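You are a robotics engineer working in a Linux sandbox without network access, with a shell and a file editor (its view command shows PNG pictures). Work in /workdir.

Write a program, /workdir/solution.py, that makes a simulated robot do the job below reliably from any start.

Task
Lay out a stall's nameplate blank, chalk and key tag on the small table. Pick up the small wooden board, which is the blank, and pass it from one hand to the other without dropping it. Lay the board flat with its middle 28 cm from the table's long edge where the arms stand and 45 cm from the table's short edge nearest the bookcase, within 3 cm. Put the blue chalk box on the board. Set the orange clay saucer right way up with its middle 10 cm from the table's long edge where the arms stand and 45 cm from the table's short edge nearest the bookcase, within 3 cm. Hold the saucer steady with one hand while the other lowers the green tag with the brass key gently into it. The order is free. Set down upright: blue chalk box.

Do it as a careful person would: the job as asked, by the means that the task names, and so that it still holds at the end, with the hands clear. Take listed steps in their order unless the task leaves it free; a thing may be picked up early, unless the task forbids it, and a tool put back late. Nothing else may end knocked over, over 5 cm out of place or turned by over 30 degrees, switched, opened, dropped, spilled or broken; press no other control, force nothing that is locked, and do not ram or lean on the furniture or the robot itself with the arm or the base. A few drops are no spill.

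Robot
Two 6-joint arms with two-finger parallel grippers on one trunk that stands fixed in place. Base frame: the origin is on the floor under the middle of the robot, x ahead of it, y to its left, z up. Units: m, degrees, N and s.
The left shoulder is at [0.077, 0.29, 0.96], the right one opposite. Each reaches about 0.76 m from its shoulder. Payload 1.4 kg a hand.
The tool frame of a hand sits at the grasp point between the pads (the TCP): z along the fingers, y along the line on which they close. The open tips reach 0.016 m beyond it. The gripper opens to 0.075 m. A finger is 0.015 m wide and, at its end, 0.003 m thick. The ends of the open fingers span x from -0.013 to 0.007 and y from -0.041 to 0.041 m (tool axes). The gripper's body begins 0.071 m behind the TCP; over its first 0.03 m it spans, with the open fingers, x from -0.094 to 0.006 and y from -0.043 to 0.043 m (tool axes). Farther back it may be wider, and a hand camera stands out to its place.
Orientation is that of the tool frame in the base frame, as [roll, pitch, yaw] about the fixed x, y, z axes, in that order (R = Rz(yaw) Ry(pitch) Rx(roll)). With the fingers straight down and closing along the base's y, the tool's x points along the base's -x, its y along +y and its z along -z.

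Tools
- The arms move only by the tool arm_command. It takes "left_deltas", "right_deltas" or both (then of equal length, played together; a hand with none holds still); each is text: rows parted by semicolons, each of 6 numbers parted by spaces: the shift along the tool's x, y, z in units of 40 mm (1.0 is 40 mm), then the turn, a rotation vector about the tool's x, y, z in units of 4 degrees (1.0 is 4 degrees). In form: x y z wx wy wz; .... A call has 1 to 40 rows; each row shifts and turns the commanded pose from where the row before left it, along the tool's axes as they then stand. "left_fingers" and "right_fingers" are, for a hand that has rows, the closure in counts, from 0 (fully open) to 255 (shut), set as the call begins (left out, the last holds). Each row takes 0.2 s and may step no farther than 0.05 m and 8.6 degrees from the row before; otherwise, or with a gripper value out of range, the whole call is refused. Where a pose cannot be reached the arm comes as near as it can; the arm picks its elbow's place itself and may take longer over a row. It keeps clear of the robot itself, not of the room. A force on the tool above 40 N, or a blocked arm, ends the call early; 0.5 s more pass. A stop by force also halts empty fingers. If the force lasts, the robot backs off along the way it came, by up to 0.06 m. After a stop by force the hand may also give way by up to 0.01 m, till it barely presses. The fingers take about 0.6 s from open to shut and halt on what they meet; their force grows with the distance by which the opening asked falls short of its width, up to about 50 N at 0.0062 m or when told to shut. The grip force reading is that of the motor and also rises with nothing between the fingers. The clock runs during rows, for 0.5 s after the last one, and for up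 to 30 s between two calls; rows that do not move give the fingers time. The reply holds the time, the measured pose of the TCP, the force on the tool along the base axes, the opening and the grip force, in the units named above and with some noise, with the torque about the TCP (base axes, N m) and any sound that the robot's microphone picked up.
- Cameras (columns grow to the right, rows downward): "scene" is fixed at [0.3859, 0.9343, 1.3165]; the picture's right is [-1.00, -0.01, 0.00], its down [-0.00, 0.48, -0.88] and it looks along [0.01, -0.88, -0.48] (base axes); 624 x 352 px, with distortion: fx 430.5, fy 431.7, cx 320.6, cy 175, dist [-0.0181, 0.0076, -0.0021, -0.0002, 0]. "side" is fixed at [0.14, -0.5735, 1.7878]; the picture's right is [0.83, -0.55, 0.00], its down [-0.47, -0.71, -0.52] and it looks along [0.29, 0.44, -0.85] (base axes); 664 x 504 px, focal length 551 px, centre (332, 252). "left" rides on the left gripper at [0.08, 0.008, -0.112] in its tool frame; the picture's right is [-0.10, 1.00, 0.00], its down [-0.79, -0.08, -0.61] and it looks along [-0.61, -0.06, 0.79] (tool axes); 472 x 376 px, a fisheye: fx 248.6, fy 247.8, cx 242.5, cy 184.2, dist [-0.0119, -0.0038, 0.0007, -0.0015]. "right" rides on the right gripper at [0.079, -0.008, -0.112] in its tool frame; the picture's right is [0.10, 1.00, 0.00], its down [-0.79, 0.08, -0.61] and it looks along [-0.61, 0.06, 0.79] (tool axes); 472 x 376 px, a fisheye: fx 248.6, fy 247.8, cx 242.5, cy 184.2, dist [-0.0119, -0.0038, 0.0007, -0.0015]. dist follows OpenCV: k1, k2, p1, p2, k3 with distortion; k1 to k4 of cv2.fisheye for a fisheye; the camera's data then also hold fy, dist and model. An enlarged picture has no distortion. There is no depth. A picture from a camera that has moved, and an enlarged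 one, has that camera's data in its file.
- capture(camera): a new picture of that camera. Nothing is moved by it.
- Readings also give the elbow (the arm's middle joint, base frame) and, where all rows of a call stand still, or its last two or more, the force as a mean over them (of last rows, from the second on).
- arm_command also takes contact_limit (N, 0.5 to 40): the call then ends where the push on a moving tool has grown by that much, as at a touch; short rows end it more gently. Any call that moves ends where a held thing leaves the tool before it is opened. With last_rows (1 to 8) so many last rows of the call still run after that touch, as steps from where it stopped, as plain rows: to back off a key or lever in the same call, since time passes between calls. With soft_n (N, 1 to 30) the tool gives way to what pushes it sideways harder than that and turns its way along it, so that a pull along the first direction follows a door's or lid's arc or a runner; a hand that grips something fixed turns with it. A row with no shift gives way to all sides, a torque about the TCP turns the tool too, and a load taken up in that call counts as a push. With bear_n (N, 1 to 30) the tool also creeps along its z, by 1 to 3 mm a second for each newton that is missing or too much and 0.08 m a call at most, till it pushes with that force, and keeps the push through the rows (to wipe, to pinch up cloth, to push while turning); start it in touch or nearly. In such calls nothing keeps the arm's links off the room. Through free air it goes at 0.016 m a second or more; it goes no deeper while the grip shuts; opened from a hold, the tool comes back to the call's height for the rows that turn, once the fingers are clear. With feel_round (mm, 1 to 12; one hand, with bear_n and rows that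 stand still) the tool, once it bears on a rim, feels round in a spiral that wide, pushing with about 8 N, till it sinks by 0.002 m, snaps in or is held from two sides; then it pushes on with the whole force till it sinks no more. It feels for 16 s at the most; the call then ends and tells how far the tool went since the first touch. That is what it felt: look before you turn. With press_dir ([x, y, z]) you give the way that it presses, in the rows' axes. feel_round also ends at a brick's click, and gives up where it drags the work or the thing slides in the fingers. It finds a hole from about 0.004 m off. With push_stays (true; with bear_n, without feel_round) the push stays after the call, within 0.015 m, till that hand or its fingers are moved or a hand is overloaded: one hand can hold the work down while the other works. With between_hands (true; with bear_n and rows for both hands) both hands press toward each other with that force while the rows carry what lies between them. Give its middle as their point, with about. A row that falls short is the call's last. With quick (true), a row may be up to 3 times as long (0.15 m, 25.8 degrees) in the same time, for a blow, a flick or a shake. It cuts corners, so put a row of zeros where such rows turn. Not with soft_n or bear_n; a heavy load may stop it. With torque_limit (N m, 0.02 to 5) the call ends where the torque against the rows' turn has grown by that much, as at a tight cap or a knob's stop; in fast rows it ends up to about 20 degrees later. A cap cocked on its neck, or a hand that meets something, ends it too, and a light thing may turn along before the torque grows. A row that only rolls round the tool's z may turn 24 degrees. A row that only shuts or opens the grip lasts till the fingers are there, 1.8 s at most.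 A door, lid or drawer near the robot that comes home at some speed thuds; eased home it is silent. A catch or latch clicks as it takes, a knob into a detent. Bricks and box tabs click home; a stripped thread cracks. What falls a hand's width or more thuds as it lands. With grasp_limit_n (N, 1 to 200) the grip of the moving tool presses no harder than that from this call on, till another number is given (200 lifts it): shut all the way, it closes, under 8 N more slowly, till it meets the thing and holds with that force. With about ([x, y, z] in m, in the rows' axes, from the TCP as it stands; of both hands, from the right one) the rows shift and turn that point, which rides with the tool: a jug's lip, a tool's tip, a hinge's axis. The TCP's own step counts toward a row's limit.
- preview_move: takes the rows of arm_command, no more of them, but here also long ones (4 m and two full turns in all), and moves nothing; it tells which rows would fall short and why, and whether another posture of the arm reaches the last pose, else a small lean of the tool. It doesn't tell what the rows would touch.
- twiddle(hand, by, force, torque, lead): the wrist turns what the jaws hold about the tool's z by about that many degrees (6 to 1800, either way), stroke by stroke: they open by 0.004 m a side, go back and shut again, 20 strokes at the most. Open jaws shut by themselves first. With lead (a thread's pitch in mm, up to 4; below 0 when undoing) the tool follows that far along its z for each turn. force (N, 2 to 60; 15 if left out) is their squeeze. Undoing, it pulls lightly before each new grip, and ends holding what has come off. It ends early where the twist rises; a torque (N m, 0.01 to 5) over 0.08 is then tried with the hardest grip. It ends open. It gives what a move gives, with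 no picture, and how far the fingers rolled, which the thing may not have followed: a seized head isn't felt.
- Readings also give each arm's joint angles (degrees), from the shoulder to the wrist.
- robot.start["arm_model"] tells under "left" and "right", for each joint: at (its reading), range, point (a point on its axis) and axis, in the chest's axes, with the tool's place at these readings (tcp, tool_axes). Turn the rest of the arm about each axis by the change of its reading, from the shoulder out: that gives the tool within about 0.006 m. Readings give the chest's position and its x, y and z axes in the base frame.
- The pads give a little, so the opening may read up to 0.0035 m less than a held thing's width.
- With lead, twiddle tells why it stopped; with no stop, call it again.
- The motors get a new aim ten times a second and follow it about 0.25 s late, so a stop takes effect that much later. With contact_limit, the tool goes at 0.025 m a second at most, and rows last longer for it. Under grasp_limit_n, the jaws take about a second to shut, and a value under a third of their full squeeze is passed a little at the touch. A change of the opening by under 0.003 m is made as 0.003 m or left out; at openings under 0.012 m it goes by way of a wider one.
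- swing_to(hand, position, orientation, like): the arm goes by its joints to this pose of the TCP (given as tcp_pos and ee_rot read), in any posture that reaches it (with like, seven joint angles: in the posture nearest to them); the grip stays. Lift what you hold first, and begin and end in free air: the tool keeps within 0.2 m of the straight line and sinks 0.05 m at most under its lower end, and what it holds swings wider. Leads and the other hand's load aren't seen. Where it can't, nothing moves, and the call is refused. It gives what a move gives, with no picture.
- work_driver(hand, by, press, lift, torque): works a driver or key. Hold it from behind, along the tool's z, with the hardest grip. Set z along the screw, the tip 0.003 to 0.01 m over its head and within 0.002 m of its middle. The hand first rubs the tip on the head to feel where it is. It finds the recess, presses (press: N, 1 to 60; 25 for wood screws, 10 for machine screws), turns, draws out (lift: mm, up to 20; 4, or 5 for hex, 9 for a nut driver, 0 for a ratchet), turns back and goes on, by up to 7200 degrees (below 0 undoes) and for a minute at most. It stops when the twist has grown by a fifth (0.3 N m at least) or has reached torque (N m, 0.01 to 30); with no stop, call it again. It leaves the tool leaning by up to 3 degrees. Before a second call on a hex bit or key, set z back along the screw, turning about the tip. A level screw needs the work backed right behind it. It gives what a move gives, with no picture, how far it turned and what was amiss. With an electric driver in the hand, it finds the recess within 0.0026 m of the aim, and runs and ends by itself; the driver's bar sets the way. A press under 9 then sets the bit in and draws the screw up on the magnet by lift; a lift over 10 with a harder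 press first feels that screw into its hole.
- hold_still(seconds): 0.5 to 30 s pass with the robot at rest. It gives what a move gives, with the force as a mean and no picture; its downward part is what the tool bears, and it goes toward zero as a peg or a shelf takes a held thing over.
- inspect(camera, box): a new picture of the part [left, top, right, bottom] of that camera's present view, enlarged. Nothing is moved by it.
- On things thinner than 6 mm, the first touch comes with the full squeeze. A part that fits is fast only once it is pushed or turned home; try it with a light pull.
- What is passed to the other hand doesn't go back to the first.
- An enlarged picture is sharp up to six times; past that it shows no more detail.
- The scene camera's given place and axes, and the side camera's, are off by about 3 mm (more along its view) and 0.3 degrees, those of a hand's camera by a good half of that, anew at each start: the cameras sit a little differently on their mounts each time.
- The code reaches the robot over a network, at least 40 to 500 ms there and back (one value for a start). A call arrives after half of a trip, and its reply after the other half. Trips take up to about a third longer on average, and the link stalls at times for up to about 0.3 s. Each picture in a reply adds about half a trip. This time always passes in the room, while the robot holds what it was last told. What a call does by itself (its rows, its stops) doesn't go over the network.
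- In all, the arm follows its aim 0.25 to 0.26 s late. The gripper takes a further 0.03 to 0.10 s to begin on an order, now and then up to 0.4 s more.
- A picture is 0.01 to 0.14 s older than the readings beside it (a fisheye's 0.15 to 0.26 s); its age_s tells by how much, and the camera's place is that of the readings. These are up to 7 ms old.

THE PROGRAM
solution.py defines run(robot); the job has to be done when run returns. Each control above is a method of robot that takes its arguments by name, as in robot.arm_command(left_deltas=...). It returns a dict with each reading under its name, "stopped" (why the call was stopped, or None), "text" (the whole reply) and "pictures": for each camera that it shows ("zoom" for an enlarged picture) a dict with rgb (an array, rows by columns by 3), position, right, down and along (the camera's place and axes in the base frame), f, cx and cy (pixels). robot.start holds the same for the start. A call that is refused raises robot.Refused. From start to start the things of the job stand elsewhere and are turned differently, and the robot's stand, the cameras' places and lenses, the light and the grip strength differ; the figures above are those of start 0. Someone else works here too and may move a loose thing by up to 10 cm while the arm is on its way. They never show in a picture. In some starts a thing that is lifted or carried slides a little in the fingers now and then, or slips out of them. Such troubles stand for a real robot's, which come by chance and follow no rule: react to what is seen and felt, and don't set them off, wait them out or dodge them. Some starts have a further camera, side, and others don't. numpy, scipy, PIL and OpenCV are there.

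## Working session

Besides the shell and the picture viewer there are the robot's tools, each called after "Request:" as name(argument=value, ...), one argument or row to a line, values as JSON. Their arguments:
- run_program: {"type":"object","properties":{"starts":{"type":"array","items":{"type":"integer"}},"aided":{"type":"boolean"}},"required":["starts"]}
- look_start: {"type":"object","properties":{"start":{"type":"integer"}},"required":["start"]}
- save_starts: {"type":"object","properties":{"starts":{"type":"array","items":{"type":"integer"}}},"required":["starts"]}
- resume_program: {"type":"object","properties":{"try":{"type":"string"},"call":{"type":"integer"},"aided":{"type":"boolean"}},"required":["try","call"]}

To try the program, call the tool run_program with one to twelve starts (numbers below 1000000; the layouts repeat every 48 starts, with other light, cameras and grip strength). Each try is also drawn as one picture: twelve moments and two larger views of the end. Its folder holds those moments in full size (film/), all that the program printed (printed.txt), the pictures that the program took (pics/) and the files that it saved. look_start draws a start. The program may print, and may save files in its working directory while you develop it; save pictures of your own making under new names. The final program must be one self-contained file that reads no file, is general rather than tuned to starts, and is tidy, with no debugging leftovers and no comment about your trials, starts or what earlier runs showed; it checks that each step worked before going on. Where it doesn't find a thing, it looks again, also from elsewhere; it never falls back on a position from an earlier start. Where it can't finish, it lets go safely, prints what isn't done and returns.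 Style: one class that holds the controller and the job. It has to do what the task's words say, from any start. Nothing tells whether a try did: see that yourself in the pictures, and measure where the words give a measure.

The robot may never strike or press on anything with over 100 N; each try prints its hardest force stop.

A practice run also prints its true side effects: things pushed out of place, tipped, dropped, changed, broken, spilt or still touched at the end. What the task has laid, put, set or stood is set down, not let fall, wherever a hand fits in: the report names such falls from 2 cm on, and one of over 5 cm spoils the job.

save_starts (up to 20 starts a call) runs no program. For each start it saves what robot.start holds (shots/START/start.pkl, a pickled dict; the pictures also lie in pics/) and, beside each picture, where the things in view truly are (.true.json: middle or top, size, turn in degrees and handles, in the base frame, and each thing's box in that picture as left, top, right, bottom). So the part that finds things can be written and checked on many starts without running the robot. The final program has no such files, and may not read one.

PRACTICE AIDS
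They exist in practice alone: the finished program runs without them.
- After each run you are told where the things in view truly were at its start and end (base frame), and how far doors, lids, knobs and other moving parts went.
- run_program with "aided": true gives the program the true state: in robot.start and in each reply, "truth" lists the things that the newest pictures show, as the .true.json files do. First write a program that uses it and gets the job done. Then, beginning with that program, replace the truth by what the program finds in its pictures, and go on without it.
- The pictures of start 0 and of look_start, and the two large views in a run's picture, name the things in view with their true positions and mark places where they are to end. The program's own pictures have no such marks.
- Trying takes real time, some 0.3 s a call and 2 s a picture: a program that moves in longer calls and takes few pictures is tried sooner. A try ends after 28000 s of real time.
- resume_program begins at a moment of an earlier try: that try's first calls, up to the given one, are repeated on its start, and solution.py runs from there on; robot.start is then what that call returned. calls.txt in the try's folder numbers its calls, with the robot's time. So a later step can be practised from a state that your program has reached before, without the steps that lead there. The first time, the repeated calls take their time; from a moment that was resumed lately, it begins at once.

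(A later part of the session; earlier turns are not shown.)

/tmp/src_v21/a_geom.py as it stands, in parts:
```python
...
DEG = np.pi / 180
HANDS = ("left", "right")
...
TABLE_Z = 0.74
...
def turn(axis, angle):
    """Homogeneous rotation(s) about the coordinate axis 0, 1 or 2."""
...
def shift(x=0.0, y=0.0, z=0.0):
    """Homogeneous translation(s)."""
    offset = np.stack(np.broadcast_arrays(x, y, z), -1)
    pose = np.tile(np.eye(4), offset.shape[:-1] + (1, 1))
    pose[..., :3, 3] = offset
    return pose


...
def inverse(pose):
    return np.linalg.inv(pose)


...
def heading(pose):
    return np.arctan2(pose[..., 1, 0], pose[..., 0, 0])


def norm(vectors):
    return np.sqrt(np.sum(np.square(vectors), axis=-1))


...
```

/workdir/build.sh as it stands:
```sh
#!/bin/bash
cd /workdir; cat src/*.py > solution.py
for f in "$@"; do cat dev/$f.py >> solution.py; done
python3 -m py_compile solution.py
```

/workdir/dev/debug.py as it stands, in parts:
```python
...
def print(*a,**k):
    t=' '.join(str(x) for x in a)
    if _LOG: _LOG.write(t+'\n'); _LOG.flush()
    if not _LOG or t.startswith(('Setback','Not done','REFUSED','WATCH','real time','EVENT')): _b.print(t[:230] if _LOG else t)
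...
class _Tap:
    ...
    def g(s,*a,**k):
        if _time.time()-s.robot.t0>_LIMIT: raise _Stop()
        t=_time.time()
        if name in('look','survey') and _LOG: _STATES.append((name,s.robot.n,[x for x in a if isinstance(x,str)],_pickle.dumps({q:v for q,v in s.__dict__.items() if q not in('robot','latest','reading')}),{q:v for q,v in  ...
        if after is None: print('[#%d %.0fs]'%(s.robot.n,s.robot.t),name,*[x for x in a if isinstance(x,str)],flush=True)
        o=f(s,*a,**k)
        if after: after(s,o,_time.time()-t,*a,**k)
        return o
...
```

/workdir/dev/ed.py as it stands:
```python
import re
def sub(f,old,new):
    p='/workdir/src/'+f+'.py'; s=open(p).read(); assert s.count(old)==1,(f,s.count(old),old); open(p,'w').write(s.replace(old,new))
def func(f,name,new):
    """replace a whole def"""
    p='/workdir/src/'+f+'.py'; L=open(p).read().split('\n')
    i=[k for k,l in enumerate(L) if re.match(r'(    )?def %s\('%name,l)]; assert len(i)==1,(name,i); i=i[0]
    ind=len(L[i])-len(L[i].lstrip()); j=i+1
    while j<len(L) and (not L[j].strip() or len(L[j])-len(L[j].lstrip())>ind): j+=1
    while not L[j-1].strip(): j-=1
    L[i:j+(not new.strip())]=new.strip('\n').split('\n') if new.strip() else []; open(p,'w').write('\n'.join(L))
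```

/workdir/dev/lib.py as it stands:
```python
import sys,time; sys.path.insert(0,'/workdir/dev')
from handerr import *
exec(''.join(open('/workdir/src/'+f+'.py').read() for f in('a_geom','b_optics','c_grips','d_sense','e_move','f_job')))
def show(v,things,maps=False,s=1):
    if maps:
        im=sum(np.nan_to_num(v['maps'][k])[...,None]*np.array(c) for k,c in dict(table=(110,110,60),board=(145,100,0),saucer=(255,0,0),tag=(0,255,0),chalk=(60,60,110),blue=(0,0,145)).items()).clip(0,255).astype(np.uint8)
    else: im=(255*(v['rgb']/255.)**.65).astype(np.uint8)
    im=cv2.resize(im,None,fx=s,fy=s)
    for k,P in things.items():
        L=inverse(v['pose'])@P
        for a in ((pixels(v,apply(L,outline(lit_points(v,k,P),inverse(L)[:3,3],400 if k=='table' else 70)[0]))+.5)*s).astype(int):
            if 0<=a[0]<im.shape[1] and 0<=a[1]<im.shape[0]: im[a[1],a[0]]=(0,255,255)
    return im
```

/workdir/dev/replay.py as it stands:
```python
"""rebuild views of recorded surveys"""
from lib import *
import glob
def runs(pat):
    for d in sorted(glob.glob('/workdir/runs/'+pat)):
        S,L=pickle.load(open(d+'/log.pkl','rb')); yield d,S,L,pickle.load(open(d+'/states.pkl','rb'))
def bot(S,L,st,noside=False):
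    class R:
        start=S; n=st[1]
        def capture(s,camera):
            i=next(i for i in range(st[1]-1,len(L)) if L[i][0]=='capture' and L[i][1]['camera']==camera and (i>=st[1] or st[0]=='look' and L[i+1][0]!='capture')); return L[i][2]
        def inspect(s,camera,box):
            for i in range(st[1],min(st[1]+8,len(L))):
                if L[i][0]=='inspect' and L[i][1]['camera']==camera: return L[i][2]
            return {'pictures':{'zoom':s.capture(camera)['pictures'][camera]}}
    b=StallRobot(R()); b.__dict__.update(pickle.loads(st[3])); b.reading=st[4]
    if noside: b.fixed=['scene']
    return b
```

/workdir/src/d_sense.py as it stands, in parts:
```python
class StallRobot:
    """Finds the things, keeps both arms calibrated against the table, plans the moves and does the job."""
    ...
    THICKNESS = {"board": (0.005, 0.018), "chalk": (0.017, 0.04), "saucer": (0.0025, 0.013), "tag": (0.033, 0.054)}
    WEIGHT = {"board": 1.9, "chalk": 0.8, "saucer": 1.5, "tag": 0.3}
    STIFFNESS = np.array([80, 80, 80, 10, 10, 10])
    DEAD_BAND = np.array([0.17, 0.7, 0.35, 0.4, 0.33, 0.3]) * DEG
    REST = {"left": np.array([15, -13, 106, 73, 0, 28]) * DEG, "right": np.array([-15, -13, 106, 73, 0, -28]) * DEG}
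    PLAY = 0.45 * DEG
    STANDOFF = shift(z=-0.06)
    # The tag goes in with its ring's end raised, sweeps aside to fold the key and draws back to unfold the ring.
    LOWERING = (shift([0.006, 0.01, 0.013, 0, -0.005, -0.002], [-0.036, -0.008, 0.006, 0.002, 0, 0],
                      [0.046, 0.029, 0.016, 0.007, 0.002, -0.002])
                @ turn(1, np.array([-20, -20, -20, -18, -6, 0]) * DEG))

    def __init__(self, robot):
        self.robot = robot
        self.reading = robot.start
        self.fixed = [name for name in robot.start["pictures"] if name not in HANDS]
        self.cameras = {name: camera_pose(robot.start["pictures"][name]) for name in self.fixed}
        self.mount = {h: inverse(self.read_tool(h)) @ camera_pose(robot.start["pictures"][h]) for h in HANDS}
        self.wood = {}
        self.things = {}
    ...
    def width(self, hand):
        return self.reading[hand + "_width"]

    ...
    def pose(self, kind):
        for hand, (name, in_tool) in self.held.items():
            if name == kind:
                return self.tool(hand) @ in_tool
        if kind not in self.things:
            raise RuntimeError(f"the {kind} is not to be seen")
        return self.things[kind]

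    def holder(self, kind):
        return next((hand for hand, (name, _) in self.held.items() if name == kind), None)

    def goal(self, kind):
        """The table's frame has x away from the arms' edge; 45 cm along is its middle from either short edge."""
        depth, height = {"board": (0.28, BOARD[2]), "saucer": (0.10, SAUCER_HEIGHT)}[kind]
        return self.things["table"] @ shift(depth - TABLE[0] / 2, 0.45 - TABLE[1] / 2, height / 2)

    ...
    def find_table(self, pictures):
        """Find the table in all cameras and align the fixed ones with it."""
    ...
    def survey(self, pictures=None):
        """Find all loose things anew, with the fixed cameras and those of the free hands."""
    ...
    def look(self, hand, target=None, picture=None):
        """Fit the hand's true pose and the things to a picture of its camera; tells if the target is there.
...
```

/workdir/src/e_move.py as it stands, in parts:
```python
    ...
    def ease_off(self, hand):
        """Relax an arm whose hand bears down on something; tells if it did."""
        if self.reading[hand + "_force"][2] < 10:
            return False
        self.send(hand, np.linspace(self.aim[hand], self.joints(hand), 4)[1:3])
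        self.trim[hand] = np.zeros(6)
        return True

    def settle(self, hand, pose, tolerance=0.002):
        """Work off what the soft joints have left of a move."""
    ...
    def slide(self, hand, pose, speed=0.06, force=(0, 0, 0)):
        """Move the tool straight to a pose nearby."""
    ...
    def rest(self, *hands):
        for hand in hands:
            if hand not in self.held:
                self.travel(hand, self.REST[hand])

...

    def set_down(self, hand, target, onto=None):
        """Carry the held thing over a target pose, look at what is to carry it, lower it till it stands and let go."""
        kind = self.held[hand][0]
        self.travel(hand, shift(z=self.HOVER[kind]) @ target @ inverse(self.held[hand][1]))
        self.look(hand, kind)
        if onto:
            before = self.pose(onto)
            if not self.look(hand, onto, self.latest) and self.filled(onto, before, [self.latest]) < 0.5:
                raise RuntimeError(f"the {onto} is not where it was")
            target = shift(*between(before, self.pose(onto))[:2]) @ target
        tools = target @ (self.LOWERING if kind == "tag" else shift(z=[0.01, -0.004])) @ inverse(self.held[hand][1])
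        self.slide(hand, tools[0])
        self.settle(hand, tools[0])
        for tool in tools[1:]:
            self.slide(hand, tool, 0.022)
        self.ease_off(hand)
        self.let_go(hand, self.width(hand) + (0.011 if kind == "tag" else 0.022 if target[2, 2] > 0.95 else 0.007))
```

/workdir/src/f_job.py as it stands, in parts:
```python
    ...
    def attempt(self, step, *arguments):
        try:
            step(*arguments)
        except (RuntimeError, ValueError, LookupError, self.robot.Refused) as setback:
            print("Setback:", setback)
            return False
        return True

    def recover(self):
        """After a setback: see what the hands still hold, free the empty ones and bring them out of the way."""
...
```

```bash
cd /workdir/runs; sed -n '/place_tag/,$p' 022_start2067/log.txt | cut -c1-200 | tail -22; python3 - <<'E'
import cv2,glob,numpy as np
d='022_start2067/'
f=sorted(glob.glob(d+'end_*.jpg'))+sorted(glob.glob(d+'ov_*left.jpg'))[-4:-2]
ims=[cv2.imread(x) for x in f]; ims=[cv2.resize(i,(int(i.shape[1]*376/i.shape[0]),376)) for i in ims]
cv2.imwrite('/workdir/dev/m.png',np.hstack(ims)); print(f)
E
cat ../dev/low.py | head -30
```

```text
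   plan 0.75 left skip ((),) (2.2s)
[#128 165s] close_on left tag
   #131 look left tag True err [ 1.3 -1.7  6.3  1.4 -3.8  0.1] w 68.2 [412 152 747] yaw -57 tilt 0 
   #134 look left tag True err [-0.2 -1.2  5.4  1.5 -3.6  0. ] w 68.2 [411 154 747] yaw -57 tilt 0 
   #136 look left tag True err [ 1.5 -1.3  6.6  1.3 -3.8  0.1] w 68.2 [410 155 747] yaw -56 tilt 0 
   #140 shut left 0.0409 19.0 [1.3, 0.5, 2.9] [-15.  31. 125.   1. -23.  36.]
   #142 look left tag True err [ 0.1 -2.3  6.5  1.2 -3.9 -0. ] w 40.9 [408 154 843] yaw -57 tilt 0 inhand [ 1.  -0.4 -0.1  0.  -0.1  0.9]
   plan 0.17 left skip ((),) (0.2s)
[#142 187s] close_on right saucer
   #145 look right saucer True err [ 1.  -7.3  1.7 -2.8  4.  -4.9] w 27.6 [310 -59 754] yaw -90 tilt 0 
   #147 look right saucer True err [ 0.6 -7.4  1.5 -3.   4.  -4.9] w 27.6 [309 -59 754] yaw -90 tilt 0 
   #149 look right saucer True err [ 0.5 -7.4  1.1 -3.   3.8 -4.9] w 27.6 [308 -58 754] yaw -90 tilt 0 
   #152 shut right 0.0062 18.7 [0.0, -0.7, 0.4] [ 21.  35. 119.  24.  28.  14.]
[#152 201s] set_down left saucer
   #154 look left tag True err [ 0.3 -8.   7.5 -0.9 -3.9  0.2] w 40.9 [316 -41 846] yaw -76 tilt 1 inhand [ 1.4 -0.4 -0.5 -0.1 -0.5  2.4]
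   #154 look left saucer True err [ 0.1 -8.2  7.4 -0.8 -4.   0.2] w 40.9 [311 -57 754] yaw -90 tilt 0 
[#160 221s] let_go left
[#163 228s] let_go right
   #169 look left None False err [-4.4 -2.1  4.6  2.5 -3.  -0.7] w 51.8  
   #170 look right None False err [-1.8 -3.1  2.2  0.9  1.7 -5.6] w 28.2  
   #170 survey 6s table [521 -56 740] yaw 0 tilt 0; board [495 -54 745] yaw -90 tilt 0; mug [ 511 -212  788] yaw 0 tilt 0; saucer [313 -57 754] yaw -90 tilt 0; chalk [495 -53 769] yaw 105 tilt 0; tag 
real time 513 cpu 25
['022_start2067/end_scene.jpg', '022_start2067/end_side.jpg', '022_start2067/ov_142_left.jpg', '022_start2067/ov_154_left.jpg']
from track import *
for d in sys.argv[1:]:
    d='/workdir/runs/'+d; S,L=pickle.load(open(d+'/log.pkl','rb')); R=track(d)
    last=max(i for i,r in enumerate(R) if 0.036<r['w']<0.045 and r['ff']>10)
    tr=[t for k,a,o in L[:R[last]['n']] for t in (o.get('truth') or []) if t['name']=='green key fob'][-1]
    yaw=(tr['yaw']+180)*DEG; A=turn(2,-yaw)[:3,:3]; o0=None; print(d)
    for r in R[last-5:last+1]:
        o=L[r['n']-1][2]; T=tool(o,r['h']); o0=T[:3,3] if o0 is None else o0
        t={t['name']:t for t in o.get('truth') or []}
        print(r['n'],len(r['Q'])-1,'pos',(A@(T[:3,3]-R[last]['miss'][:3]-tool(L[R[last]['n']-1][2],r['h'])[:3,3])*1000).round(),'miss',(A@r['miss'][:3]*1000).round(1),'F',(A@r['F']).round(1),[v.get('tilt') for k,v in t.items() if k in('green key fob','key ring')])
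```

View /workdir/dev/m.png

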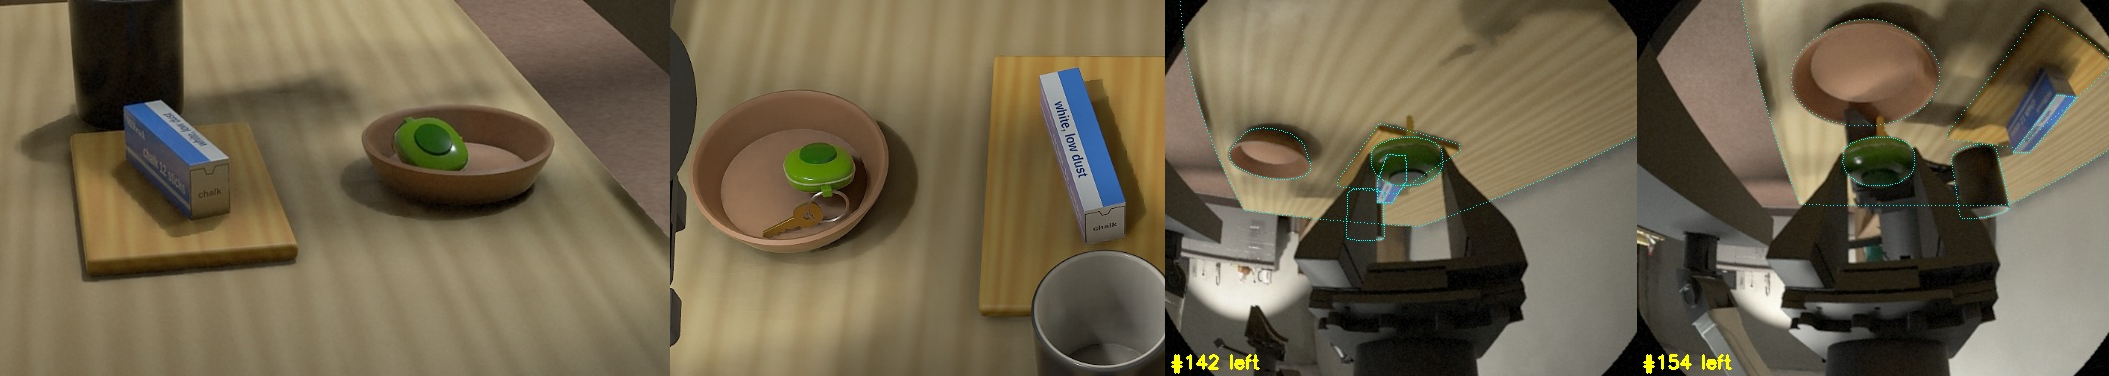

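```bash
cd /workdir/dev; export OMP_NUM_THREADS=1 OPENBLAS_NUM_THREADS=1; cat > t6.py <<'E'
from replay import *
import re
np.set_printoptions(precision=0,suppress=True,linewidth=250)
for d,S,L,ST in runs(sys.argv[1]):
    txt=open(d+'/log.txt').read(); m=list(re.finditer(r'#(\d+) look (\w+) saucer[^\n]*\n(?:[^\n]*\n)??\[#(\d+) \d+s\] let_go',txt))[-1]
    a,h,z=int(m.group(1)),m.group(2),int(m.group(3))
    st=[s for s in ST if s[1]==a and s[2]==[h,'saucer']]
    if not st: continue
    b=bot(S,L,st[-1]); b.look(h,'saucer',L[a-1][2]['pictures'][h]); sau=b.things['saucer']; out=[]
    for n in range(a+1,z+1):
        b.reading=L[n-1][2]; out.append((b.pose('tag'),np.array(b.reading[h+'_force']),b.width(h)))
    A=inverse(shift(*sau[:2,3],TABLE_Z+.012)@turn(2,heading(out[-1][0]))); g=inverse(b.held[h][1])
    print(d[-4:],'z',(g[:3,2]*100),' '.join('%s%.0f'%((A@p)[:3,3]*1e3,np.arcsin(p[2,0])/DEG) for p,F,w in out[-6:]),'Fz',np.array([F[2] for p,F,w in out[-4:]]))
E
python3 t6.py '022*' | sed 's/\. */ /g'
```

```text
2064 z [-51 -16 -85 ] [ -7 -26 44 ]20 [-6 3 26 ]19 [-2 17 13 ]20 [-13 14 7 ]18 [-19 10 5 ]6 [-20 8 10 ]-1 Fz [-2 2 2 6 ]
2065 z [ 53 -0 -85 ] [ -9 -26 45 ]20 [-5 1 29 ]20 [-1 16 15 ]20 [-8 13 12 ]20 [-17 11 3 ]6 [-15 11 1 ]1 Fz [ 2 -1 3 2 ]
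2066 z [ 41 0 -91 ] [ -7 -28 46 ]20 [-5 0 28 ]20 [-0 16 18 ]21 [-5 16 18 ]21 [-12 14 12 ]9 [-11 14 9 ]2 Fz [ 4 4 -2 1 ]
2067 z [ 52 -0 -85 ] [ -9 -27 46 ]20 [-3 4 28 ]20 [-3 15 16 ]20 [-7 15 13 ]20 [-2 16 18 ]10 [ 3 17 18 ]5 Fz [3 1 5 6 ]
2068 z [ 38 12 -92 ] [ -8 -27 45 ]20 [-5 -0 29 ]20 [-2 14 15 ]20 [-13 9 7 ]18 [-19 9 3 ]6 [-18 9 1 ]-0 Fz [0 1 1 2 ]
2069 z [ 53 -0 -85 ] [ -9 -26 45 ]20 [-4 3 29 ]20 [-2 13 14 ]20 [-11 13 10 ]19 [-14 11 6 ]7 [-16 12 5 ]1 Fz [ 2 -2 3 5 ]
2072 z [ 26 -8 -96 ] [ -8 -27 45 ]20 [-3 -0 29 ]20 [-1 15 17 ]20 [-3 15 17 ]21 [-12 12 9 ]8 [-12 13 6 ]2 Fz [ 3 5 -0 6 ]
2084 z [ 14 -0 -99 ] [ -8 -27 45 ]20 [-2 1 30 ]21 [-1 15 17 ]20 [-8 15 12 ]20 [-14 14 6 ]7 [-13 14 3 ]1 Fz [ 1 2 0 -0 ]
2096 z [-73 -0 -68 ] [ -8 -26 45 ]20 [-4 0 30 ]20 [-4 14 18 ]20 [-15 12 7 ]18 [-23 8 5 ]6 [-21 9 3 ]-1 Fz [-1 2 2 4 ]
2102 z [ 27 -0 -96 ] [ -8 -25 45 ]20 [-3 3 29 ]21 [-1 14 17 ]20 [-5 14 16 ]20 [-11 14 10 ]8 [-11 15 7 ]2 Fz [2 4 2 2 ]
2104 z [ 41 -0 -91 ] [ -8 -27 45 ]20 [-5 1 29 ]20 [-2 15 19 ]20 [-6 15 18 ]20 [-13 13 12 ]9 [-12 13 9 ]2 Fz [2 2 1 0 ]
2107 z [ 27 0 -96 ] [ -8 -26 46 ]20 [-3 0 29 ]21 [ 0 13 15 ]21 [-5 13 13 ]20 [-14 12 7 ]8 [-15 13 4 ]1 Fz [ 1 4 -1 2 ]
```

```bash
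cd /workdir/dev; export OMP_NUM_THREADS=1 OPENBLAS_NUM_THREADS=1; rm -rf /tmp/src_v22; cp -r ../src /tmp/src_v22; python3 - <<'E'
from ed import *
sub('d_sense','''    LOWERING = (shift([0.006, 0.01, 0.013, 0, -0.005, -0.002], [-0.036, -0.008, 0.006, 0.002, 0, 0],
                      [0.046, 0.029, 0.016, 0.007, 0.002, -0.002])
                @ turn(1, np.array([-20, -20, -20, -18, -6, 0]) * DEG))
''','''    LOWERING = (shift([0.006, 0.011, 0.016, 0.001, -0.005, -0.002], [-0.036, -0.008, 0.005, 0.001, 0, 0],
                      [0.046, 0.028, 0.016, 0.011, 0.004, -0.002])
                @ turn(1, np.array([-20, -23, -26, -25, -14, 0]) * DEG))
''')
sub('e_move','''        self.slide(hand, tools[0])
        self.settle(hand, tools[0])
        for tool in tools[1:]:
            self.slide(hand, tool, 0.022)
        self.ease_off(hand)
''','''        if not any(self.lower(hand, tools) for _ in range(3)) and kind != "tag":
            raise RuntimeError(f"the {kind} does not come down")
        self.ease_off(hand)
''')
sub('e_move','''    def set_down(self,''','''    def lower(self, hand, tools):
        """Go slowly through the tool poses; tells whether the hand came all the way down."""
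        self.slide(hand, tools[0])
        self.settle(hand, tools[0])
        for tool in tools[1:]:
            self.slide(hand, tool, 0.022)
        return self.tool(hand)[2, 3] < tools[-1, 2, 3] + 0.014

    def set_down(self,''')
E
cat > lowtest.py <<'E'

def _main(tap):
    s=StallRobot(tap); s.find_table(tap.start['pictures']); s.survey(tap.start['pictures']); s.rest(*HANDS); s.survey()
    for _ in range(3):
        if norm((s.goal('saucer')-s.pose('saucer'))[:2,3])<.02: break
        if not s.attempt(s.place_saucer): s.recover()
        s.rest(*HANDS); s.survey()
    rec=[]; slide=s.slide; lower=s.lower
    def sl(hand,*a,**k):
        slide(hand,*a,**k)
        if s.holder('tag')==hand: rec.append(s.pose('tag'))
    def lo(hand,tools):
        ok=lower(hand,tools); A=inverse(shift(*s.pose('saucer')[:2,3],TABLE_Z+.012)@turn(2,heading(rec[-1])))
        print('LOW',ok,(inverse(s.held[hand][1])[:2,2]*100).round(),' '.join('%s%.0f'%(((A@p)[:3,3]*1e3).round().astype(int),np.arcsin(p[2,0])/DEG) for p in rec[-4:])); return ok
    s.slide=sl; s.lower=lo
    for i in range(5):
        if not s.attempt(s.place_tag): s.recover()
        s.rest(*HANDS); s.survey()
        T={t['name']:t for k,a,o in tap.log[-8:] for t in o.get('truth') or []}
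        print('RES',[(n[-4:],T[n].get('centre'),T[n].get('tilt')) for n in('clay saucer','green key fob','key ring','brass key') if n in T])
        if _time.time()-tap.t0>900: break
E
cd ..; ./build.sh debug; cd dev; timeout 300 python3 mock.py "[3]" q; cd ..;  ./build.sh debug lowtest; cd dev; timeout 300 python3 mock.py "[3]" 2>&1 | grep -E "LOW|RES|Error|Setb|calls" | head
```

```text
3 rss 153 calls 139 255s cpu 12 3.67l 2.14l 1.01r 0.06r 0.00l 1.49l 0.95l 
IndexError: list index out of range
```

```bash
cd /workdir/dev; export OMP_NUM_THREADS=1 OPENBLAS_NUM_THREADS=1; tail -22 mock.py | cut -c1-220
```

```text
            if h+'_fingers' in a:
                w=OPEN*(1-a[h+'_fingers']/255)
                if w==0:
                    b=s.bot; k=min(('board','chalk','saucer','tag'),key=lambda k:solid_distance((s.T[h]@shift(z=.012))[:3,3],b.shapes(k,b.pose(k))[0])); w=dict(board=.01,chalk=.025+.01*(abs(s.T[h][:3,1]@b.pose('chalk')[:
                s.r[h+'_width']=w
        return s.r
def ft(s,p):
    m=s.robot.r; m.bot=s; s.things=dict(m.P); s.things['mug']=shift(z=-.053)@m.P['board']; s.handle_ways=heading(m.P['table'])+np.r_[17:23,15,16,23]*15*DEG
    if len(sys.argv)>3: exec(sys.argv[3])
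    return True
def lk(s,*a,**k): s.latest={}; return True
StallRobot.find_table=ft; StallRobot.look=lk; StallRobot.survey=StallRobot.develop=StallRobot.look_around=lambda *a,**k:None; StallRobot.key_side=lambda *a:1; StallRobot.chalk_stance=lambda s,v:s.levelled('chalk',s.pose(
def boom(*a): raise TimeoutError
signal.signal(signal.SIGALRM,boom)
for n in eval(sys.argv[1]):
    t=time.time(); signal.alarm(200); o=io.StringIO(); tap=S._Tap(M(n))
    try:
        with contextlib.redirect_stdout(o): StallRobot(tap).work()
    except Exception: import traceback; o.write('Crash '+traceback.format_exc()[-700:].replace('\n','|'))
    L=o.getvalue().split('\n')
    if sys.argv[2]=='v': print(o.getvalue())
    print(n,'rss',__import__('resource').getrusage(0).ru_maxrss//1024,'calls',tap.n,'%.0fs cpu %.0f'%(tap.t,time.time()-t),' '.join(l.split()[1]+l.split()[2][0] if l.startswith('   plan') else 'PARK-'+l.split()[-1] for l
```

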